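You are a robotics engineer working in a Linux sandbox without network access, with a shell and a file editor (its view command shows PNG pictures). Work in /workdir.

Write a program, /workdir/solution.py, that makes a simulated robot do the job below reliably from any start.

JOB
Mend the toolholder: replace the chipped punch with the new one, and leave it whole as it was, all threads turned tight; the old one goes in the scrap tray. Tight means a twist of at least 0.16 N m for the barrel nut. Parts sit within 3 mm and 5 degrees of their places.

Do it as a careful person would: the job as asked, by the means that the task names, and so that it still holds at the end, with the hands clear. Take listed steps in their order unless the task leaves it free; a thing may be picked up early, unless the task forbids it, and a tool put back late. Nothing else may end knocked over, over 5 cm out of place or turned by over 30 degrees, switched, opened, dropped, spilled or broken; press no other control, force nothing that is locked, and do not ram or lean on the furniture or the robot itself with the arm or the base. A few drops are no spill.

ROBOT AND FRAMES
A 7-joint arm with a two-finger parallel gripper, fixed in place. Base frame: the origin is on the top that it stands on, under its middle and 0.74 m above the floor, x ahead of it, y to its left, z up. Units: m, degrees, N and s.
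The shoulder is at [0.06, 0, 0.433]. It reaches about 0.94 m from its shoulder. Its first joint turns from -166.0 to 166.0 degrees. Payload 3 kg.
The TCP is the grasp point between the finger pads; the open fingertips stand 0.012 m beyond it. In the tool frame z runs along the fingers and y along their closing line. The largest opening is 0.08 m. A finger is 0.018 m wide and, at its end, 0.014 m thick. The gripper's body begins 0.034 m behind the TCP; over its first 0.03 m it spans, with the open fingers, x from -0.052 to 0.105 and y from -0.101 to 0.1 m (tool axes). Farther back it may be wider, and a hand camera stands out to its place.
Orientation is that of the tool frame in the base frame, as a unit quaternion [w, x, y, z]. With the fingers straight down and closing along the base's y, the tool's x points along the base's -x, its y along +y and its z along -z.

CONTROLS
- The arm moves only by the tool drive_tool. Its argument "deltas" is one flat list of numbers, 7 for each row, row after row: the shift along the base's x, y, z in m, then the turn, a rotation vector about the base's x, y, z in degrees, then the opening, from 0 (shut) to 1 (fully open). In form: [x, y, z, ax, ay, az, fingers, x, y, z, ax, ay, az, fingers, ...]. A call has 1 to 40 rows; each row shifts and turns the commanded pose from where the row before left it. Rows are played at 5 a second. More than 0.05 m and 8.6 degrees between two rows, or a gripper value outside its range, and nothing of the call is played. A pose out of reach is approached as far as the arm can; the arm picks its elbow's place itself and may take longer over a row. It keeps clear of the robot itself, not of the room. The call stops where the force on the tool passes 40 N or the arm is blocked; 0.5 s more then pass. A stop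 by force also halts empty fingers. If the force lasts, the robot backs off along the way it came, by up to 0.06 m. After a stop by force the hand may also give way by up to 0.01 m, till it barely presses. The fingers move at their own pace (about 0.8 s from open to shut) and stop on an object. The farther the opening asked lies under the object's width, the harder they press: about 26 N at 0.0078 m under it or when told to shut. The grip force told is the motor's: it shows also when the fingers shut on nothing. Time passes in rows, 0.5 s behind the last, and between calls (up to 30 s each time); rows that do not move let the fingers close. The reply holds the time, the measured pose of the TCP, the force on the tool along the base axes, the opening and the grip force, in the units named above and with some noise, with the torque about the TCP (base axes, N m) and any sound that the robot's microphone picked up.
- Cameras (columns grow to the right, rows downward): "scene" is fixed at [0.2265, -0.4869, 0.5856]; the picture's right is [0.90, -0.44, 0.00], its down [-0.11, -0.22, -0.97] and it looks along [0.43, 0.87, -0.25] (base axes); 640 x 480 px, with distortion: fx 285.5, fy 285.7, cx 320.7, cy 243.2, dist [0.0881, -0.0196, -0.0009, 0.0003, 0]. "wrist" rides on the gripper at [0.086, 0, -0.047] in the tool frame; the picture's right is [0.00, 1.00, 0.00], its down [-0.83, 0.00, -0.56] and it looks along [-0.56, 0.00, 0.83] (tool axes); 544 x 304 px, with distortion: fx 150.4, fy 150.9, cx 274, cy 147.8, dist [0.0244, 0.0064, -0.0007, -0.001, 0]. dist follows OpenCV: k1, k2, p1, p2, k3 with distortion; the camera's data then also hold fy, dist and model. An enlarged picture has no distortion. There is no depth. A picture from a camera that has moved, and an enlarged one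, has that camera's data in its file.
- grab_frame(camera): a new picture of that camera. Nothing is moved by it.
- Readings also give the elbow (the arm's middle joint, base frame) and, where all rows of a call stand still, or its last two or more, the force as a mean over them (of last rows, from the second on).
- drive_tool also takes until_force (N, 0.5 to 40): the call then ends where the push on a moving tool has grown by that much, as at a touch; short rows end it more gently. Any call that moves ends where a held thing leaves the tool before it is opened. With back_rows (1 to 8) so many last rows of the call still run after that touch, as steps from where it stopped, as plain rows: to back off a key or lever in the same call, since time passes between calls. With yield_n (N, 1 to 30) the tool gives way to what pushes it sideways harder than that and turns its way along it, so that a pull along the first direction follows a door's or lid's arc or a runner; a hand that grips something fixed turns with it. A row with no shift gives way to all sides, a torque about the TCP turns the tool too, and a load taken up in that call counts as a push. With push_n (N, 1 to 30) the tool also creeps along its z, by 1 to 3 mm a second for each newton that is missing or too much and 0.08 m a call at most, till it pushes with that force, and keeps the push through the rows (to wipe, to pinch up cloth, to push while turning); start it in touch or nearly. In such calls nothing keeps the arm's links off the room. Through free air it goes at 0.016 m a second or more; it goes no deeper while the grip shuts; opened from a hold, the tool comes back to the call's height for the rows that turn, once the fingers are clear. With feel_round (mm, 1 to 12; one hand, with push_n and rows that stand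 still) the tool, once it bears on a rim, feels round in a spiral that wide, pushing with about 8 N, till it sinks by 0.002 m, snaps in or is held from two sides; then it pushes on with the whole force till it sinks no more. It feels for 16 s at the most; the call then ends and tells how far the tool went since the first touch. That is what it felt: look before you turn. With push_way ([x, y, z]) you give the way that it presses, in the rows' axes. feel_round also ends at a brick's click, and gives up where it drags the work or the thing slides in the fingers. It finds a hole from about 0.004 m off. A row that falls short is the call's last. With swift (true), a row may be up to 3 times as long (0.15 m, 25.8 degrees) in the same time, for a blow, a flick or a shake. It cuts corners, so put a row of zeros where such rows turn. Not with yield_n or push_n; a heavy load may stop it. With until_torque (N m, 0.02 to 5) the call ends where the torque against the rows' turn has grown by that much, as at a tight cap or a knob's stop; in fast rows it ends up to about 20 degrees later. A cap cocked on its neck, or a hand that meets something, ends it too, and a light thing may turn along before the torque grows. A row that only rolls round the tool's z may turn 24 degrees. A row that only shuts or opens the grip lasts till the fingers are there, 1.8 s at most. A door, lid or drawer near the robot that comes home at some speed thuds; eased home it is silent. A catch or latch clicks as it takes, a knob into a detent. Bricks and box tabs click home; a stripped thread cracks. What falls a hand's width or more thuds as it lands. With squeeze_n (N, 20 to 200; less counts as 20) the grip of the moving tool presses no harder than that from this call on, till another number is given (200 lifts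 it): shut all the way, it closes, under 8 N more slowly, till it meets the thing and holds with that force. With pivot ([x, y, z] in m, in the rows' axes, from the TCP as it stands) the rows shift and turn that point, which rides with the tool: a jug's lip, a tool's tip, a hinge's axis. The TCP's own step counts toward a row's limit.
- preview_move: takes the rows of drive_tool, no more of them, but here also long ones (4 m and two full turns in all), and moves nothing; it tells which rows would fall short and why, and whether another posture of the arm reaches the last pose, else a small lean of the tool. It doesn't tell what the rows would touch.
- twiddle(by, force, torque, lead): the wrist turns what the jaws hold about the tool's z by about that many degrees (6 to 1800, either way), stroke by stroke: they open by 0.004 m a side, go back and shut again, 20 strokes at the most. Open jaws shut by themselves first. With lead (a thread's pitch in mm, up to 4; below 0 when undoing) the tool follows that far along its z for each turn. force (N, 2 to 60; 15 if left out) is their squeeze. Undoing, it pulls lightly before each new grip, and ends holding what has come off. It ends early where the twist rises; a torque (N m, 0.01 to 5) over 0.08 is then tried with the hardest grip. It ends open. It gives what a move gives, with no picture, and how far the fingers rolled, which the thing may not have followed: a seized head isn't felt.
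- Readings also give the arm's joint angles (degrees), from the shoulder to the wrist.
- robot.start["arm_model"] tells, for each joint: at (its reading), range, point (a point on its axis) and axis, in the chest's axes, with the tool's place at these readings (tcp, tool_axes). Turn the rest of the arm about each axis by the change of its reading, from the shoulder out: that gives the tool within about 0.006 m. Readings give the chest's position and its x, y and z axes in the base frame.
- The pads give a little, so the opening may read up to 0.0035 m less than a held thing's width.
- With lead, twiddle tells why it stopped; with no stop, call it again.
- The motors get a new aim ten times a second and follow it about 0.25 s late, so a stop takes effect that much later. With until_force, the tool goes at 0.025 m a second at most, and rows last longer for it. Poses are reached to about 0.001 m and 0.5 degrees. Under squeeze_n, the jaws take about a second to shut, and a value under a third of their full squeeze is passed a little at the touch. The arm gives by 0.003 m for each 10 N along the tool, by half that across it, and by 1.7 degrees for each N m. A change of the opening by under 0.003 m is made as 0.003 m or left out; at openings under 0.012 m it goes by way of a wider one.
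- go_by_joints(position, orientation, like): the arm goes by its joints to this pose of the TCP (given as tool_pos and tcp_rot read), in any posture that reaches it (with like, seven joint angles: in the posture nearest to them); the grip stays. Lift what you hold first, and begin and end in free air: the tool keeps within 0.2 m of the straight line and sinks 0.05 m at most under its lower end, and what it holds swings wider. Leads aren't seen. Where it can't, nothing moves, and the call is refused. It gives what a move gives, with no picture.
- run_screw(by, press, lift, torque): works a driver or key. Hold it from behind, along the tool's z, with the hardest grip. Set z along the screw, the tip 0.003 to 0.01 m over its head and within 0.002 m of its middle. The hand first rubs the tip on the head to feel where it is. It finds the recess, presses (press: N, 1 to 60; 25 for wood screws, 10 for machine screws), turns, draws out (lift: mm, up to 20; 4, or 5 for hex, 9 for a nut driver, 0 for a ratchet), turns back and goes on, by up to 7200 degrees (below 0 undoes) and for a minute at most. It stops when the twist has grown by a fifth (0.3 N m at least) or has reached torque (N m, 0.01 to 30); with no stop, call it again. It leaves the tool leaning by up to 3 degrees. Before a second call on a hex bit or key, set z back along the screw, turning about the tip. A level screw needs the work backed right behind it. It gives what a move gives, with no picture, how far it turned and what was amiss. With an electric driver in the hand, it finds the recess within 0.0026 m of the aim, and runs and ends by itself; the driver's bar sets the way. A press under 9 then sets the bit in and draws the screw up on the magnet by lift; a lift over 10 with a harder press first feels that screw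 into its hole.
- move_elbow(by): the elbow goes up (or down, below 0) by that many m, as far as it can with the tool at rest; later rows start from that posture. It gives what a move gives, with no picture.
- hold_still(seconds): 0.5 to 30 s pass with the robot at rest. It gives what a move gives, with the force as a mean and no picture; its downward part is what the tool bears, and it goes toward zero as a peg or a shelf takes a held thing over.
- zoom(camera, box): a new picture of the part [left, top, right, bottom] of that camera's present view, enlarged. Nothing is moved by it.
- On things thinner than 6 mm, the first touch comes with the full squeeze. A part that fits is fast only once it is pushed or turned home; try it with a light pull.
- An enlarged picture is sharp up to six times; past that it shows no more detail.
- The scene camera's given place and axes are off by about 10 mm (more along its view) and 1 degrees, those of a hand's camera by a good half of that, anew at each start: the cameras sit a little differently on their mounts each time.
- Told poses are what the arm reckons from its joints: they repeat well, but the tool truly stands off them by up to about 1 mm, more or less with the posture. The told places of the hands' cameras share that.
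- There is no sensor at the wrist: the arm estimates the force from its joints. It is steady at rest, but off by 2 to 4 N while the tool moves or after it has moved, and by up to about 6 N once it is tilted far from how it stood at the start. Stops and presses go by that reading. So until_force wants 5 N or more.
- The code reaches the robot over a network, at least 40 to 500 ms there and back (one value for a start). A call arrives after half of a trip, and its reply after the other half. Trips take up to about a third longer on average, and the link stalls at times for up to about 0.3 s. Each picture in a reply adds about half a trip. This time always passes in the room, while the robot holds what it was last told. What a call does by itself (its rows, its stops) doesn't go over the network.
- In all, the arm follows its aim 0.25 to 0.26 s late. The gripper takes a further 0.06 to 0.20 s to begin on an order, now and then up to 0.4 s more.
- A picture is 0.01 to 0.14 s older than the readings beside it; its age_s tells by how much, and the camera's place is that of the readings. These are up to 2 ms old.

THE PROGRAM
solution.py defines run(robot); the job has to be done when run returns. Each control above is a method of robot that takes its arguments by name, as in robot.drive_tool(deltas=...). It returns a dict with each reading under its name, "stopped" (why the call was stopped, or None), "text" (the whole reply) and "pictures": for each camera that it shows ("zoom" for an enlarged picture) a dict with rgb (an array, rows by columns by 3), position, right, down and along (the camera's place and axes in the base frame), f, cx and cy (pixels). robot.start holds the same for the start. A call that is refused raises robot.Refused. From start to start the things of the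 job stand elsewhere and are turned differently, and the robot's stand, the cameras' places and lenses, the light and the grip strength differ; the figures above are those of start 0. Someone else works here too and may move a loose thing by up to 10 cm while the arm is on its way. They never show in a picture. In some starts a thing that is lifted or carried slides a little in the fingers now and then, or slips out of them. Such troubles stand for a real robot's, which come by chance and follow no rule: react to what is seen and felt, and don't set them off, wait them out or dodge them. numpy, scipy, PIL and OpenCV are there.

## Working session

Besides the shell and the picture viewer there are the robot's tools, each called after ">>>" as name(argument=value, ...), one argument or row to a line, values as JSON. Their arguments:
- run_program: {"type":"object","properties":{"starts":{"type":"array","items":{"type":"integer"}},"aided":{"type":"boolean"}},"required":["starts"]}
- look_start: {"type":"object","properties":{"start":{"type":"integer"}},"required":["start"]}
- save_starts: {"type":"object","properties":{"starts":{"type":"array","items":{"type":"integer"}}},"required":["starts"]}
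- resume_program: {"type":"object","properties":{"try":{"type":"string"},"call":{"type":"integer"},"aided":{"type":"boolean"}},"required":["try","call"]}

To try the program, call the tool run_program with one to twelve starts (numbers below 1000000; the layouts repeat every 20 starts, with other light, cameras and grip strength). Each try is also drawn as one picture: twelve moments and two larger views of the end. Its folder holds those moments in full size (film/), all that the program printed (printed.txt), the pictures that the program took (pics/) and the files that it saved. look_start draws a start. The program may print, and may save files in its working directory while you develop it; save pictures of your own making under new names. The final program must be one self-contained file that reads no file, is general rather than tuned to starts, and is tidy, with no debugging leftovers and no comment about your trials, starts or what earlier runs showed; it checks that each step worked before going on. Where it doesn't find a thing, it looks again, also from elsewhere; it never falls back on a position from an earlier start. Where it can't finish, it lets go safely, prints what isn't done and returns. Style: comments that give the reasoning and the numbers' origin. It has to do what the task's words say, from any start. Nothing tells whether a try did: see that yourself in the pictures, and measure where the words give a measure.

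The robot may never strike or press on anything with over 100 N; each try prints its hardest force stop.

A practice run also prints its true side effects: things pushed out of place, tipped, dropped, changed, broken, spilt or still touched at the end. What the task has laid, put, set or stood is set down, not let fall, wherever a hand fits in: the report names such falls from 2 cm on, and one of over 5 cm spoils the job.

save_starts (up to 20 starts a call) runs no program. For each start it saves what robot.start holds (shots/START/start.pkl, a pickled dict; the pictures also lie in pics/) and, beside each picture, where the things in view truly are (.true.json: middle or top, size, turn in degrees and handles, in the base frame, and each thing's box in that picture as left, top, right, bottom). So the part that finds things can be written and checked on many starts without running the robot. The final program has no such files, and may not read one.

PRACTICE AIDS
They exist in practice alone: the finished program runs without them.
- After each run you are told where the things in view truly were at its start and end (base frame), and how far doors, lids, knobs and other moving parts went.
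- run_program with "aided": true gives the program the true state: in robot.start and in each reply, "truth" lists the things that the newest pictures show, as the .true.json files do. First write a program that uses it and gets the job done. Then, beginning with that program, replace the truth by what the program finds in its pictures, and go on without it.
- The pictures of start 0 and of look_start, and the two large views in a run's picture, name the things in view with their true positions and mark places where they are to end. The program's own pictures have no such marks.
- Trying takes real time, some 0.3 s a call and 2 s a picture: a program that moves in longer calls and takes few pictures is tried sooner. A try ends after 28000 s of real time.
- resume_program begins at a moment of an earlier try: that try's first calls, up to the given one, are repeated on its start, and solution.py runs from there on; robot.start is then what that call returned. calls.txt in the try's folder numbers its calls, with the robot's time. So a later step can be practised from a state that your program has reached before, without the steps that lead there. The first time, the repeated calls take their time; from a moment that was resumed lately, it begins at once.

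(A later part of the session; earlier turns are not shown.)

>>> run_program(
  starts=[1000,1001,1002,1003,1004,1005,1006,1007,1008,1009,1010,1011],
  aided=false,
)

```text
start 1000: the program ran to its end; ended at 524 s after 312 calls; force stops 0; side effects: none; picture: runs/041_start1000/film.png
truly, at the start (base frame, m): new punch middle [0.196, 0.582, 0.05], turned 56.0 degrees; stripper nose middle [0.148, 0.481, 0.088], turned 45.0 degrees; barrel nut middle [0.148, 0.481, 0.06], turned 45.0 degrees; chipped punch middle [0.148, 0.481, 0.071], turned 45.0 degrees; unit scrap top [0.295, 0.514, 0.004], turned 35.0 degrees; leaflet middle [0.036, 0.758, 0.133], turned 45.0 degrees; punch block middle [0.21, 0.602, 0.011], turned 56.0 degrees; scrap tray middle [0.295, 0.514, 0.014], turned 35.0 degrees
truly, at the end (base frame, m): new punch middle [0.149, 0.481, 0.071], turned 85.0 degrees; stripper nose middle [0.149, 0.481, 0.087], turned 46.0 degrees; barrel nut middle [0.148, 0.481, 0.06], turned -85.0 degrees; chipped punch middle [0.29, 0.505, 0.011], turned 137.0 degrees; unit scrap top [0.294, 0.514, 0.004], turned 35.0 degrees; punch block middle [0.21, 0.602, 0.011], turned 56.0 degrees; scrap tray middle [0.294, 0.514, 0.014], turned 35.0 degrees; leaflet middle [0.036, 0.758, 0.133], turned 45.0 degrees
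Setback: a part slipped out of the fingers.
Done: punch replaced, barrel nut tightened with about 0.53 N m.

start 1001: the program ran to its end; ended at 826 s after 496 calls; force stops 0; side effects: none; picture: runs/041_start1001/film.png
truly, at the start (base frame, m): new punch middle [0.303, 0.801, 0.05], turned 35.0 degrees; stripper nose middle [0.219, 0.622, 0.088], turned 45.0 degrees; barrel nut middle [0.219, 0.622, 0.06], turned 45.0 degrees; chipped punch middle [0.219, 0.622, 0.071], turned 45.0 degrees; unit scrap top [0.382, 0.66, 0.004], turned 109.0 degrees; screw shank middle [-0.226, 0.361, 0.024], turned 45.0 degrees; punch plate middle [-0.127, 0.325, 0.011], turned 45.0 degrees; guide bush middle [-0.067, 0.265, 0.012], turned 45.0 degrees; guide bush middle [-0.113, 0.219, 0.012], turned 45.0 degrees; leaflet middle [-0.469, 0.363, 0.133], turned 45.0 degrees; die shoe middle [-0.255, 0.148, 0.013], turned 45.0 degrees
truly, at the end (base frame, m): new punch middle [0.219, 0.622, 0.071], turned 175.0 degrees; stripper nose middle [0.219, 0.622, 0.087], turned -48.0 degrees; barrel nut middle [0.219, 0.622, 0.06], turned -135.0 degrees; chipped punch middle [0.38, 0.659, 0.011], turned 26.0 degrees; scrap tray middle [0.382, 0.66, 0.014], turned 109.0 degrees; leaflet middle [0.111, 0.875, 0.133], turned 56.0 degrees; punch block middle [0.323, 0.815, 0.011], turned 35.0 degrees
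Setback: a part slipped out of the fingers.
Setback: a part slipped out of the fingers.
Setback: a part slipped out of the fingers.
Setback: the punch collar has to be gripped anew.
Setback: a part slipped out of the fingers.
Done: punch replaced, barrel nut tightened with about 0.30 N m.

start 1002: the program ran to its end; ended at 627 s after 344 calls; force stops 0; side effects: none; picture: runs/041_start1002/film.png
truly, at the start (base frame, m): new punch middle [0.294, 0.747, 0.05], turned 47.0 degrees; stripper nose middle [0.184, 0.587, 0.088], turned 45.0 degrees; barrel nut middle [0.184, 0.587, 0.06], turned 45.0 degrees; chipped punch middle [0.184, 0.587, 0.071], turned 45.0 degrees; unit scrap top [0.378, 0.601, 0.004], turned 33.0 degrees; guide bush middle [-0.103, 0.23, 0.012], turned 45.0 degrees; punch plate middle [-0.163, 0.29, 0.011], turned 45.0 degrees; guide bush middle [-0.149, 0.184, 0.012], turned 45.0 degrees
truly, at the end (base frame, m): new punch middle [0.184, 0.587, 0.071], turned 47.0 degrees; stripper nose middle [0.184, 0.587, 0.088], turned -66.0 degrees; barrel nut middle [0.184, 0.587, 0.06], turned -107.0 degrees; chipped punch middle [0.381, 0.599, 0.011], turned 120.0 degrees; unit scrap top [0.378, 0.601, 0.004], turned 33.0 degrees; leaflet middle [0.041, 0.789, 0.133], turned 39.0 degrees; scrap tray middle [0.378, 0.601, 0.014], turned 33.0 degrees; punch block middle [0.31, 0.764, 0.011], turned 47.0 degrees
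Setback: a part slipped out of the fingers.
Done: punch replaced, barrel nut tightened with about 0.40 N m.

start 1003: the program ran to its end; ended at 462 s after 284 calls; force stops 0; side effects: none; picture: runs/041_start1003/film.png
truly, at the start (base frame, m): new punch middle [0.266, 0.743, 0.05], turned 64.0 degrees; stripper nose middle [0.184, 0.587, 0.088], turned 45.0 degrees; barrel nut middle [0.184, 0.587, 0.06], turned 45.0 degrees; chipped punch middle [0.184, 0.587, 0.071], turned 45.0 degrees; unit scrap top [0.401, 0.597, 0.004], turned 83.0 degrees; leaflet middle [-0.057, 0.656, 0.133], turned 50.0 degrees; guide bush middle [-0.103, 0.23, 0.012], turned 45.0 degrees
truly, at the end (base frame, m): new punch middle [0.184, 0.587, 0.071], turned 95.0 degrees; stripper nose middle [0.184, 0.587, 0.087], turned -46.0 degrees; barrel nut middle [0.184, 0.587, 0.06], turned -116.0 degrees; chipped punch middle [0.378, 0.602, 0.011], turned 0.0 degrees; unit scrap top [0.401, 0.597, 0.004], turned 83.0 degrees; leaflet middle [-0.057, 0.656, 0.133], turned 50.0 degrees; punch block middle [0.276, 0.765, 0.011], turned 64.0 degrees; scrap tray middle [0.401, 0.597, 0.014], turned 83.0 degrees
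Done: punch replaced, barrel nut tightened with about 0.47 N m.

start 1004: the program ran to its end; ended at 571 s after 314 calls; force stops 0; side effects: none; picture: runs/041_start1004/film.png
truly, at the start (base frame, m): new punch middle [0.332, 0.66, 0.05], turned 18.0 degrees; barrel nut middle [0.184, 0.516, 0.06], turned 45.0 degrees; unit scrap top [0.323, 0.46, 0.004], turned -99.0 degrees; scrap tray middle [0.323, 0.46, 0.014], turned -99.0 degrees; punch block middle [0.355, 0.667, 0.011], turned 18.0 degrees
truly, at the end (base frame, m): new punch middle [0.184, 0.516, 0.071], turned 18.0 degrees; stripper nose middle [0.184, 0.517, 0.087], turned 35.0 degrees; barrel nut middle [0.184, 0.516, 0.06], turned -115.0 degrees; chipped punch middle [0.322, 0.458, 0.011], turned 154.0 degrees; unit scrap top [0.323, 0.46, 0.004], turned -99.0 degrees; scrap tray middle [0.323, 0.46, 0.014], turned -99.0 degrees; leaflet middle [0.063, 0.755, 0.133], turned 51.0 degrees; punch block middle [0.355, 0.667, 0.011], turned 18.0 degrees
Done: punch replaced, barrel nut tightened with about 0.34 N m.

start 1005: the program ran to its end; ended at 565 s after 331 calls; force stops 0; side effects: none; picture: runs/041_start1005/film.png
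truly, at the start (base frame, m): new punch middle [0.364, 0.806, 0.05], turned 45.0 degrees; stripper nose middle [0.254, 0.658, 0.088], turned 45.0 degrees; barrel nut middle [0.254, 0.658, 0.06], turned 45.0 degrees; chipped punch middle [0.254, 0.658, 0.071], turned 45.0 degrees; unit scrap top [0.22, 0.76, 0.004], turned 28.0 degrees; punch plate middle [-0.092, 0.361, 0.011], turned 45.0 degrees; guide bush middle [-0.032, 0.301, 0.012], turned 45.0 degrees; guide bush middle [-0.078, 0.255, 0.012], turned 45.0 degrees; scrap tray middle [0.22, 0.76, 0.014], turned 28.0 degrees
truly, at the end (base frame, m): new punch middle [0.254, 0.658, 0.071], turned 164.0 degrees; stripper nose middle [0.254, 0.658, 0.087], turned 55.0 degrees; barrel nut middle [0.254, 0.658, 0.06], turned -123.0 degrees; chipped punch middle [0.222, 0.758, 0.011], turned 120.0 degrees; unit scrap top [0.22, 0.76, 0.004], turned 28.0 degrees; scrap tray middle [0.22, 0.76, 0.014], turned 28.0 degrees; punch block middle [0.381, 0.823, 0.011], turned 45.0 degrees; leaflet middle [0.102, 0.915, 0.133], turned 48.0 degrees
Setback: a part slipped out of the fingers.
Done: punch replaced, barrel nut tightened with about 0.38 N m.

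start 1006: the program ran to its end; ended at 537 s after 287 calls; force stops 0; side effects: none; picture: runs/041_start1006/film.png
truly, at the start (base frame, m): new punch middle [0.327, 0.659, 0.05], turned 58.0 degrees; stripper nose middle [0.29, 0.552, 0.088], turned 45.0 degrees; barrel nut middle [0.29, 0.552, 0.06], turned 45.0 degrees; chipped punch middle [0.29, 0.552, 0.071], turned 45.0 degrees; unit scrap top [0.451, 0.483, 0.004], turned 44.0 degrees; scrap tray middle [0.451, 0.483, 0.014], turned 44.0 degrees
truly, at the end (base frame, m): new punch middle [0.29, 0.552, 0.071], turned 58.0 degrees; stripper nose middle [0.29, 0.552, 0.087], turned -35.0 degrees; barrel nut middle [0.29, 0.552, 0.06], turned 133.0 degrees; chipped punch middle [0.444, 0.479, 0.011], turned 140.0 degrees; unit scrap top [0.451, 0.483, 0.004], turned 44.0 degrees; punch block middle [0.339, 0.679, 0.011], turned 58.0 degrees; scrap tray middle [0.451, 0.483, 0.014], turned 44.0 degrees; leaflet middle [0.213, 0.819, 0.133], turned 42.0 degrees
Done: punch replaced, barrel nut tightened with about 0.45 N m.

start 1007: the program ran to its end; ended at 476 s after 289 calls; force stops 0; side effects: none; picture: runs/041_start1007/film.png
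truly, at the start (base frame, m): new punch middle [0.303, 0.559, 0.05], turned 35.0 degrees; stripper nose middle [0.184, 0.516, 0.088], turned 45.0 degrees; barrel nut middle [0.184, 0.516, 0.06], turned 45.0 degrees; chipped punch middle [0.184, 0.516, 0.071], turned 45.0 degrees; unit scrap top [0.126, 0.616, 0.004], turned 10.0 degrees; scrap tray middle [0.126, 0.616, 0.014], turned 10.0 degrees; leaflet middle [-0.021, 0.734, 0.133], turned 45.0 degrees; punch plate middle [-0.163, 0.219, 0.011], turned 45.0 degrees; guide bush middle [-0.103, 0.159, 0.012], turned 45.0 degrees; punch block middle [0.323, 0.573, 0.011], turned 35.0 degrees
truly, at the end (base frame, m): new punch middle [0.184, 0.517, 0.071], turned -117.0 degrees; stripper nose middle [0.184, 0.516, 0.087], turned 55.0 degrees; barrel nut middle [0.184, 0.516, 0.06], turned -125.0 degrees; chipped punch middle [0.136, 0.592, 0.011], turned -90.0 degrees; unit scrap top [0.126, 0.616, 0.004], turned 10.0 degrees; scrap tray middle [0.126, 0.616, 0.014], turned 10.0 degrees; punch block middle [0.322, 0.573, 0.011], turned 35.0 degrees; leaflet middle [-0.021, 0.734, 0.133], turned 45.0 degrees
Done: punch replaced, barrel nut tightened with about 0.50 N m.

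start 1008: the program ran to its end; ended at 574 s after 320 calls; force stops 0; side effects: none; picture: runs/041_start1008/film.png
truly, at the start (base frame, m): new punch middle [0.316, 0.786, 0.05], turned 44.0 degrees; stripper nose middle [0.219, 0.622, 0.088], turned 45.0 degrees; barrel nut middle [0.219, 0.622, 0.06], turned 45.0 degrees; chipped punch middle [0.219, 0.622, 0.071], turned 45.0 degrees; unit scrap top [0.396, 0.704, 0.004], turned 41.0 degrees; screw shank middle [-0.226, 0.361, 0.024], turned 45.0 degrees; punch plate middle [-0.127, 0.325, 0.011], turned 45.0 degrees; guide bush middle [-0.067, 0.265, 0.012], turned 45.0 degrees; guide bush middle [-0.113, 0.219, 0.012], turned 45.0 degrees; leaflet middle [-0.469, 0.363, 0.133], turned 45.0 degrees; leaflet middle [0.096, 0.839, 0.133], turned 58.0 degrees
truly, at the end (base frame, m): new punch middle [0.219, 0.622, 0.071], turned 124.0 degrees; stripper nose middle [0.22, 0.622, 0.087], turned -26.0 degrees; barrel nut middle [0.219, 0.622, 0.06], turned -125.0 degrees; chipped punch middle [0.403, 0.697, 0.011], turned 158.0 degrees; unit scrap top [0.396, 0.704, 0.004], turned 41.0 degrees; leaflet middle [0.096, 0.839, 0.133], turned 58.0 degrees; scrap tray middle [0.396, 0.704, 0.014], turned 41.0 degrees; punch block middle [0.333, 0.802, 0.011], turned 44.0 degrees
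Setback: the punch collar is not where it was.
Done: punch replaced, barrel nut tightened with about 0.36 N m.

start 1009: the program ran to its end; ended at 504 s after 289 calls; force stops 0; side effects: none; picture: runs/041_start1009/film.png
truly, at the start (base frame, m): new punch middle [0.305, 0.7, 0.05], turned 40.0 degrees; stripper nose middle [0.219, 0.622, 0.088], turned 45.0 degrees; barrel nut middle [0.219, 0.622, 0.06], turned 45.0 degrees; chipped punch middle [0.219, 0.622, 0.071], turned 45.0 degrees; unit scrap top [0.195, 0.794, 0.004], turned -135.0 degrees; guide bush middle [-0.067, 0.265, 0.012], turned 45.0 degrees; punch plate middle [-0.127, 0.325, 0.011], turned 45.0 degrees; leaflet middle [0.012, 0.855, 0.133], turned 45.0 degrees
truly, at the end (base frame, m): new punch middle [0.219, 0.622, 0.071], turned 40.0 degrees; stripper nose middle [0.219, 0.622, 0.087], turned -134.0 degrees; barrel nut middle [0.219, 0.622, 0.06], turned -166.0 degrees; chipped punch middle [0.192, 0.795, 0.011], turned -18.0 degrees; unit scrap top [0.195, 0.794, 0.004], turned -135.0 degrees; punch block middle [0.323, 0.716, 0.011], turned 40.0 degrees; scrap tray middle [0.195, 0.794, 0.014], turned -135.0 degrees; leaflet middle [0.012, 0.855, 0.133], turned 45.0 degrees
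Done: punch replaced, barrel nut tightened with about 0.31 N m.

start 1010: the program ran to its end; ended at 558 s after 353 calls; force stops 0; side effects: none; picture: runs/041_start1010/film.png
truly, at the start (base frame, m): new punch middle [0.722, 0.333, 0.05], turned -19.0 degrees; stripper nose middle [0.545, 0.285, 0.088], turned 0.0 degrees; barrel nut middle [0.545, 0.285, 0.06], turned 0.0 degrees; chipped punch middle [0.545, 0.285, 0.071], turned 0.0 degrees; unit scrap top [0.579, 0.392, 0.004], turned 38.0 degrees; screw shank middle [0.045, 0.415, 0.024], turned 0.0 degrees; punch plate middle [0.09, 0.32, 0.011], turned 0.0 degrees; guide bush middle [0.09, 0.235, 0.012], turned 0.0 degrees; guide bush middle [0.025, 0.235, 0.012], turned 0.0 degrees; leaflet middle [-0.125, 0.589, 0.133], turned 0.0 degrees; die shoe middle [-0.125, 0.285, 0.013], turned 0.0 degrees
truly, at the end (base frame, m): new punch middle [0.545, 0.285, 0.071], turned 81.0 degrees; stripper nose middle [0.546, 0.285, 0.087], turned -96.0 degrees; barrel nut middle [0.545, 0.285, 0.06], turned 154.0 degrees; chipped punch middle [0.577, 0.387, 0.011], turned 126.0 degrees; unit scrap top [0.579, 0.392, 0.004], turned 38.0 degrees; scrap tray middle [0.579, 0.392, 0.014], turned 38.0 degrees; punch block middle [0.744, 0.325, 0.011], turned -19.0 degrees; leaflet middle [0.537, 0.596, 0.133], turned 1.0 degrees
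Setback: the stripper nose is not where it was.
Setback: a part slipped out of the fingers.
Done: punch replaced, barrel nut tightened with about 0.34 N m.

start 1011: the program ran to its end; ended at 530 s after 297 calls; force stops 0; side effects: none; picture: runs/041_start1011/film.png
truly, at the start (base frame, m): new punch middle [0.259, 0.642, 0.05], turned 42.0 degrees; stripper nose middle [0.184, 0.516, 0.088], turned 45.0 degrees; barrel nut middle [0.184, 0.516, 0.06], turned 45.0 degrees; chipped punch middle [0.184, 0.516, 0.071], turned 45.0 degrees; unit scrap top [0.341, 0.504, 0.004], turned 31.0 degrees; leaflet middle [0.049, 0.676, 0.133], turned 41.0 degrees; scrap tray middle [0.341, 0.504, 0.014], turned 31.0 degrees; punch block middle [0.276, 0.658, 0.011], turned 42.0 degrees; punch plate middle [-0.163, 0.219, 0.011], turned 45.0 degrees
truly, at the end (base frame, m): new punch middle [0.184, 0.516, 0.071], turned 82.0 degrees; stripper nose middle [0.184, 0.517, 0.087], turned 35.0 degrees; barrel nut middle [0.184, 0.516, 0.06], turned -105.0 degrees; chipped punch middle [0.344, 0.5, 0.011], turned 131.0 degrees; unit scrap top [0.341, 0.504, 0.004], turned 31.0 degrees; leaflet middle [0.049, 0.676, 0.133], turned 41.0 degrees; scrap tray middle [0.341, 0.504, 0.014], turned 31.0 degrees; punch block middle [0.277, 0.658, 0.011], turned 43.0 degrees
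Done: punch replaced, barrel nut tightened with about 0.44 N m.
```

View /workdir/runs/041_start1001/film.png

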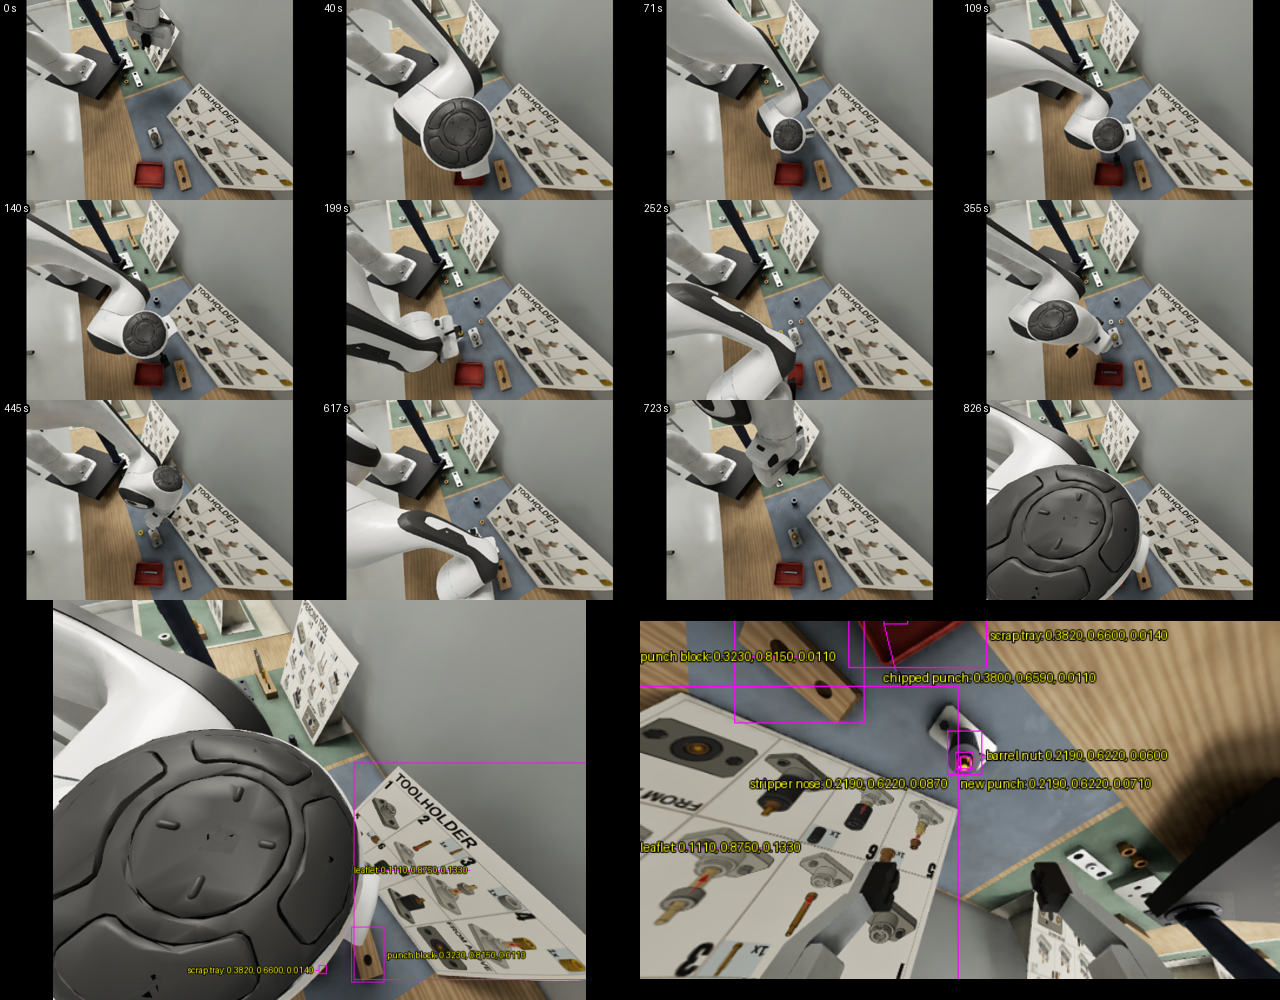

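```bash
cd /workdir; cmp solution.py dev/final_v1.py && echo same
```

```text
same
```

```bash
cd /workdir && cmp solution.py dev/final_v1.py && echo same && wc -l solution.py && python3 -m py_compile solution.py && grep -nE "open\(|pickle|truth|imwrite|np\.save|\.json" solution.py | head; ls runs | tail -5
```

```text
same
1762 solution.py
041_start1007
041_start1008
041_start1009
041_start1010
041_start1011
```

>>> run_program(
  starts=[1012,1013,1014,1015,1016,1017,1018,1019,1020,1021,1022,1023],
)

```text
start 1012: the program ran to its end; ended at 467 s after 293 calls; force stops 0; side effects: none; picture: runs/042_start1012/film.png
truly, at the start (base frame, m): new punch middle [0.398, 0.629, 0.05], turned 68.0 degrees; stripper nose middle [0.219, 0.552, 0.088], turned 45.0 degrees; barrel nut middle [0.219, 0.552, 0.06], turned 45.0 degrees; chipped punch middle [0.219, 0.552, 0.071], turned 45.0 degrees; unit scrap top [0.136, 0.602, 0.004], turned -123.0 degrees; punch block middle [0.407, 0.651, 0.011], turned 68.0 degrees
truly, at the end (base frame, m): new punch middle [0.219, 0.552, 0.071], turned 68.0 degrees; stripper nose middle [0.219, 0.552, 0.088], turned 75.0 degrees; barrel nut middle [0.219, 0.552, 0.06], turned 177.0 degrees; chipped punch middle [0.14, 0.603, 0.011], turned -32.0 degrees; unit scrap top [0.136, 0.602, 0.004], turned -123.0 degrees; scrap tray middle [0.136, 0.602, 0.014], turned -123.0 degrees; leaflet middle [0.053, 0.775, 0.133], turned 45.0 degrees; punch block middle [0.407, 0.651, 0.011], turned 68.0 degrees
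Done: punch replaced, barrel nut tightened with about 0.34 N m.

start 1013: the program ran to its end; ended at 495 s after 303 calls; force stops 0; side effects: none; picture: runs/042_start1013/film.png
truly, at the start (base frame, m): new punch middle [0.456, 0.725, 0.05], turned 58.0 degrees; stripper nose middle [0.254, 0.587, 0.088], turned 45.0 degrees; barrel nut middle [0.254, 0.587, 0.06], turned 45.0 degrees; chipped punch middle [0.254, 0.587, 0.071], turned 45.0 degrees; unit scrap top [0.381, 0.56, 0.004], turned 98.0 degrees; scrap tray middle [0.381, 0.56, 0.014], turned 98.0 degrees
truly, at the end (base frame, m): new punch middle [0.255, 0.587, 0.071], turned 148.0 degrees; stripper nose middle [0.255, 0.587, 0.087], turned 5.0 degrees; barrel nut middle [0.254, 0.587, 0.06], turned -121.0 degrees; chipped punch middle [0.38, 0.554, 0.011], turned 16.0 degrees; unit scrap top [0.381, 0.56, 0.004], turned 98.0 degrees; scrap tray middle [0.381, 0.56, 0.014], turned 98.0 degrees; leaflet middle [0.106, 0.845, 0.133], turned 48.0 degrees; punch block middle [0.469, 0.745, 0.011], turned 58.0 degrees
Setback: a part slipped out of the fingers.
Done: punch replaced, barrel nut tightened with about 0.44 N m.

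start 1014: the program ran to its end; ended at 515 s after 311 calls; force stops 1, the hardest at 40 N; side effects: none; picture: runs/042_start1014/film.png
truly, at the start (base frame, m): new punch middle [0.23, 0.665, 0.05], turned 64.0 degrees; stripper nose middle [0.219, 0.552, 0.088], turned 45.0 degrees; barrel nut middle [0.219, 0.552, 0.06], turned 45.0 degrees; chipped punch middle [0.219, 0.552, 0.071], turned 45.0 degrees; unit scrap top [0.417, 0.685, 0.004], turned 41.0 degrees; scrap tray middle [0.417, 0.685, 0.014], turned 41.0 degrees; punch block middle [0.24, 0.687, 0.011], turned 64.0 degrees
truly, at the end (base frame, m): new punch middle [0.219, 0.552, 0.071], turned 13.0 degrees; stripper nose middle [0.22, 0.552, 0.087], turned 65.0 degrees; barrel nut middle [0.219, 0.552, 0.06], turned 58.0 degrees; chipped punch middle [0.418, 0.68, 0.011], turned 127.0 degrees; unit scrap top [0.417, 0.685, 0.004], turned 41.0 degrees; punch block middle [0.24, 0.687, 0.011], turned 64.0 degrees; leaflet middle [-0.021, 0.682, 0.133], turned 45.0 degrees; scrap tray middle [0.417, 0.685, 0.014], turned 41.0 degrees
Setback: a part slipped out of the fingers.
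Done: punch replaced, barrel nut tightened with about 0.32 N m.

start 1015: the program ran to its end; ended at 476 s after 280 calls; force stops 0; side effects: none; picture: runs/042_start1015/film.png
truly, at the start (base frame, m): new punch middle [0.272, 0.758, 0.05], turned 39.0 degrees; barrel nut middle [0.184, 0.587, 0.06], turned 45.0 degrees; unit scrap top [0.367, 0.662, 0.004], turned -113.0 degrees
truly, at the end (base frame, m): new punch middle [0.184, 0.587, 0.071], turned 37.0 degrees; stripper nose middle [0.184, 0.587, 0.088], turned -36.0 degrees; barrel nut middle [0.184, 0.587, 0.06], turned -108.0 degrees; chipped punch middle [0.366, 0.662, 0.011], turned 159.0 degrees; unit scrap top [0.367, 0.662, 0.004], turned -113.0 degrees; leaflet middle [0.006, 0.745, 0.133], turned 55.0 degrees; scrap tray middle [0.367, 0.662, 0.014], turned -113.0 degrees; punch block middle [0.29, 0.773, 0.011], turned 38.0 degrees
Done: punch replaced, barrel nut tightened with about 0.45 N m.

start 1016: the program ran to its end; ended at 593 s after 345 calls; force stops 0; side effects: none; picture: runs/042_start1016/film.png
truly, at the start (base frame, m): new punch middle [0.196, 0.73, 0.05], turned 38.0 degrees; stripper nose middle [0.184, 0.587, 0.088], turned 45.0 degrees; barrel nut middle [0.184, 0.587, 0.06], turned 45.0 degrees; chipped punch middle [0.184, 0.587, 0.071], turned 45.0 degrees; unit scrap top [0.385, 0.651, 0.004], turned 78.0 degrees; leaflet middle [-0.043, 0.727, 0.133], turned 43.0 degrees; punch block middle [0.215, 0.744, 0.011], turned 38.0 degrees
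truly, at the end (base frame, m): new punch middle [0.184, 0.587, 0.071], turned 48.0 degrees; stripper nose middle [0.184, 0.587, 0.087], turned 25.0 degrees; barrel nut middle [0.184, 0.587, 0.06], turned -107.0 degrees; chipped punch middle [0.384, 0.651, 0.011], turned 168.0 degrees; unit scrap top [0.385, 0.651, 0.004], turned 78.0 degrees; punch block middle [0.215, 0.744, 0.011], turned 38.0 degrees; leaflet middle [-0.043, 0.727, 0.133], turned 43.0 degrees; scrap tray middle [0.385, 0.651, 0.014], turned 78.0 degrees
Setback: the punch collar is not where it was.
Done: punch replaced, barrel nut tightened with about 0.33 N m.

start 1017: the program ran to its end; ended at 570 s after 295 calls; force stops 0; side effects: none; picture: runs/042_start1017/film.png
truly, at the start (base frame, m): new punch middle [0.319, 0.792, 0.05], turned 62.0 degrees; stripper nose middle [0.219, 0.622, 0.088], turned 45.0 degrees; barrel nut middle [0.219, 0.622, 0.06], turned 45.0 degrees; unit scrap top [0.384, 0.632, 0.004], turned 14.0 degrees; screw shank middle [-0.226, 0.361, 0.024], turned 45.0 degrees; punch plate middle [-0.127, 0.325, 0.011], turned 45.0 degrees; leaflet middle [0.038, 0.79, 0.133], turned 53.0 degrees; guide bush middle [-0.067, 0.265, 0.012], turned 45.0 degrees; guide bush middle [-0.113, 0.219, 0.012], turned 45.0 degrees
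truly, at the end (base frame, m): new punch middle [0.219, 0.622, 0.071], turned -179.0 degrees; stripper nose middle [0.22, 0.622, 0.087], turned -45.0 degrees; barrel nut middle [0.219, 0.622, 0.06], turned -115.0 degrees; chipped punch middle [0.378, 0.623, 0.011], turned 107.0 degrees; unit scrap top [0.384, 0.632, 0.004], turned 14.0 degrees; leaflet middle [0.038, 0.79, 0.133], turned 53.0 degrees; scrap tray middle [0.384, 0.632, 0.014], turned 14.0 degrees; punch block middle [0.33, 0.814, 0.011], turned 62.0 degrees
Done: punch replaced, barrel nut tightened with about 0.28 N m.

start 1018: the program ran to its end; ended at 474 s after 288 calls; force stops 0; side effects: none; picture: runs/042_start1018/film.png
truly, at the start (base frame, m): new punch middle [0.276, 0.752, 0.05], turned 61.0 degrees; stripper nose middle [0.184, 0.587, 0.088], turned 45.0 degrees; barrel nut middle [0.184, 0.587, 0.06], turned 45.0 degrees; chipped punch middle [0.184, 0.587, 0.071], turned 45.0 degrees; unit scrap top [0.276, 0.565, 0.004], turned 43.0 degrees; screw shank middle [-0.262, 0.325, 0.024], turned 45.0 degrees; punch plate middle [-0.163, 0.29, 0.011], turned 45.0 degrees; leaflet middle [-0.505, 0.328, 0.133], turned 45.0 degrees; leaflet middle [-0.051, 0.728, 0.133], turned 43.0 degrees; guide bush middle [-0.103, 0.23, 0.012], turned 45.0 degrees; guide bush middle [-0.149, 0.184, 0.012], turned 45.0 degrees
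truly, at the end (base frame, m): new punch middle [0.184, 0.587, 0.071], turned 72.0 degrees; stripper nose middle [0.184, 0.587, 0.087], turned -56.0 degrees; barrel nut middle [0.184, 0.587, 0.06], turned -136.0 degrees; chipped punch middle [0.278, 0.566, 0.011], turned -59.0 degrees; unit scrap top [0.276, 0.565, 0.004], turned 43.0 degrees; scrap tray middle [0.276, 0.565, 0.014], turned 43.0 degrees; leaflet middle [-0.051, 0.728, 0.133], turned 43.0 degrees; punch block middle [0.288, 0.773, 0.011], turned 61.0 degrees
Done: punch replaced, barrel nut tightened with about 0.34 N m.

start 1019: the program ran to its end; ended at 616 s after 289 calls; force stops 0; side effects: none; picture: runs/042_start1019/film.png
truly, at the start (base frame, m): new punch middle [0.285, 0.754, 0.05], turned 41.0 degrees; barrel nut middle [0.184, 0.587, 0.06], turned 45.0 degrees; unit scrap top [0.342, 0.614, 0.004], turned 57.0 degrees; punch plate middle [-0.163, 0.29, 0.011], turned 45.0 degrees; screw shank middle [-0.262, 0.325, 0.024], turned 45.0 degrees; guide bush middle [-0.103, 0.23, 0.012], turned 45.0 degrees; guide bush middle [-0.149, 0.184, 0.012], turned 45.0 degrees; die shoe middle [-0.29, 0.113, 0.013], turned 45.0 degrees; leaflet middle [-0.505, 0.328, 0.133], turned 45.0 degrees
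truly, at the end (base frame, m): new punch middle [0.184, 0.587, 0.071], turned 40.0 degrees; stripper nose middle [0.184, 0.587, 0.087], turned -55.0 degrees; barrel nut middle [0.184, 0.587, 0.06], turned -126.0 degrees; chipped punch middle [0.345, 0.616, 0.011], turned -61.0 degrees; unit scrap top [0.342, 0.614, 0.004], turned 57.0 degrees; leaflet middle [0.098, 0.81, 0.133], turned 37.0 degrees; scrap tray middle [0.342, 0.614, 0.014], turned 57.0 degrees; punch block middle [0.303, 0.77, 0.011], turned 41.0 degrees
Done: punch replaced, barrel nut tightened with about 0.56 N m.

start 1020: the program ran to its end; ended at 480 s after 293 calls; force stops 0; side effects: none; picture: runs/042_start1020/film.png
truly, at the start (base frame, m): new punch middle [0.196, 0.582, 0.05], turned 56.0 degrees; stripper nose middle [0.148, 0.481, 0.088], turned 45.0 degrees; barrel nut middle [0.148, 0.481, 0.06], turned 45.0 degrees; chipped punch middle [0.148, 0.481, 0.071], turned 45.0 degrees; unit scrap top [0.294, 0.514, 0.004], turned 35.0 degrees; leaflet middle [0.035, 0.758, 0.133], turned 45.0 degrees; punch block middle [0.21, 0.602, 0.011], turned 56.0 degrees; scrap tray middle [0.294, 0.514, 0.014], turned 35.0 degrees
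truly, at the end (base frame, m): new punch middle [0.148, 0.481, 0.071], turned 84.0 degrees; stripper nose middle [0.149, 0.481, 0.087], turned 45.0 degrees; barrel nut middle [0.148, 0.481, 0.06], turned -98.0 degrees; chipped punch middle [0.293, 0.511, 0.011], turned -65.0 degrees; unit scrap top [0.294, 0.514, 0.004], turned 35.0 degrees; punch block middle [0.21, 0.602, 0.011], turned 56.0 degrees; scrap tray middle [0.294, 0.514, 0.014], turned 35.0 degrees; leaflet middle [0.035, 0.758, 0.133], turned 45.0 degrees
Done: punch replaced, barrel nut tightened with about 0.42 N m.

start 1021: the program ran to its end; ended at 474 s after 296 calls; force stops 0; side effects: none; picture: runs/042_start1021/film.png
truly, at the start (base frame, m): new punch middle [0.303, 0.801, 0.05], turned 35.0 degrees; barrel nut middle [0.219, 0.622, 0.06], turned 45.0 degrees; unit scrap top [0.382, 0.66, 0.004], turned 109.0 degrees
truly, at the end (base frame, m): new punch middle [0.219, 0.622, 0.071], turned 175.0 degrees; stripper nose middle [0.22, 0.622, 0.087], turned 75.0 degrees; barrel nut middle [0.219, 0.622, 0.06], turned 46.0 degrees; chipped punch middle [0.38, 0.656, 0.011], turned 31.0 degrees; unit scrap top [0.383, 0.66, 0.004], turned 109.0 degrees; scrap tray middle [0.383, 0.66, 0.014], turned 109.0 degrees; leaflet middle [0.111, 0.875, 0.133], turned 56.0 degrees; punch block middle [0.323, 0.815, 0.011], turned 35.0 degrees
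Done: punch replaced, barrel nut tightened with about 0.30 N m.

start 1022: the program ran to its end; ended at 541 s after 345 calls; force stops 0; side effects: none; picture: runs/042_start1022/film.png
truly, at the start (base frame, m): new punch middle [0.294, 0.747, 0.05], turned 47.0 degrees; stripper nose middle [0.184, 0.587, 0.088], turned 45.0 degrees; barrel nut middle [0.184, 0.587, 0.06], turned 45.0 degrees; chipped punch middle [0.184, 0.587, 0.071], turned 45.0 degrees; unit scrap top [0.378, 0.601, 0.004], turned 33.0 degrees; guide bush middle [-0.103, 0.23, 0.012], turned 45.0 degrees; punch plate middle [-0.163, 0.29, 0.011], turned 45.0 degrees
truly, at the end (base frame, m): new punch middle [0.184, 0.587, 0.071], turned 47.0 degrees; stripper nose middle [0.184, 0.587, 0.087], turned -66.0 degrees; barrel nut middle [0.184, 0.587, 0.06], turned -116.0 degrees; chipped punch middle [0.378, 0.602, 0.011], turned 120.0 degrees; unit scrap top [0.378, 0.601, 0.004], turned 33.0 degrees; leaflet middle [0.041, 0.789, 0.133], turned 39.0 degrees; scrap tray middle [0.378, 0.601, 0.014], turned 33.0 degrees; punch block middle [0.31, 0.764, 0.011], turned 47.0 degrees
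Setback: the stripper spring is not where it was.
Setback: the stripper spring has to be gripped anew.
Done: punch replaced, barrel nut tightened with about 0.46 N m.

start 1023: the program ran to its end; ended at 484 s after 287 calls; force stops 0; side effects: none; picture: runs/042_start1023/film.png
truly, at the start (base frame, m): new punch middle [0.266, 0.743, 0.05], turned 64.0 degrees; stripper nose middle [0.184, 0.587, 0.088], turned 45.0 degrees; barrel nut middle [0.184, 0.587, 0.06], turned 45.0 degrees; chipped punch middle [0.184, 0.587, 0.071], turned 45.0 degrees; unit scrap top [0.401, 0.597, 0.004], turned 83.0 degrees
truly, at the end (base frame, m): new punch middle [0.184, 0.587, 0.071], turned 96.0 degrees; stripper nose middle [0.184, 0.587, 0.087], turned -36.0 degrees; barrel nut middle [0.184, 0.587, 0.06], turned -126.0 degrees; chipped punch middle [0.371, 0.601, 0.011], turned -6.0 degrees; unit scrap top [0.401, 0.597, 0.004], turned 83.0 degrees; leaflet middle [-0.057, 0.656, 0.133], turned 50.0 degrees; punch block middle [0.276, 0.765, 0.011], turned 64.0 degrees; scrap tray middle [0.401, 0.597, 0.014], turned 83.0 degrees
Done: punch replaced, barrel nut tightened with about 0.47 N m.
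```

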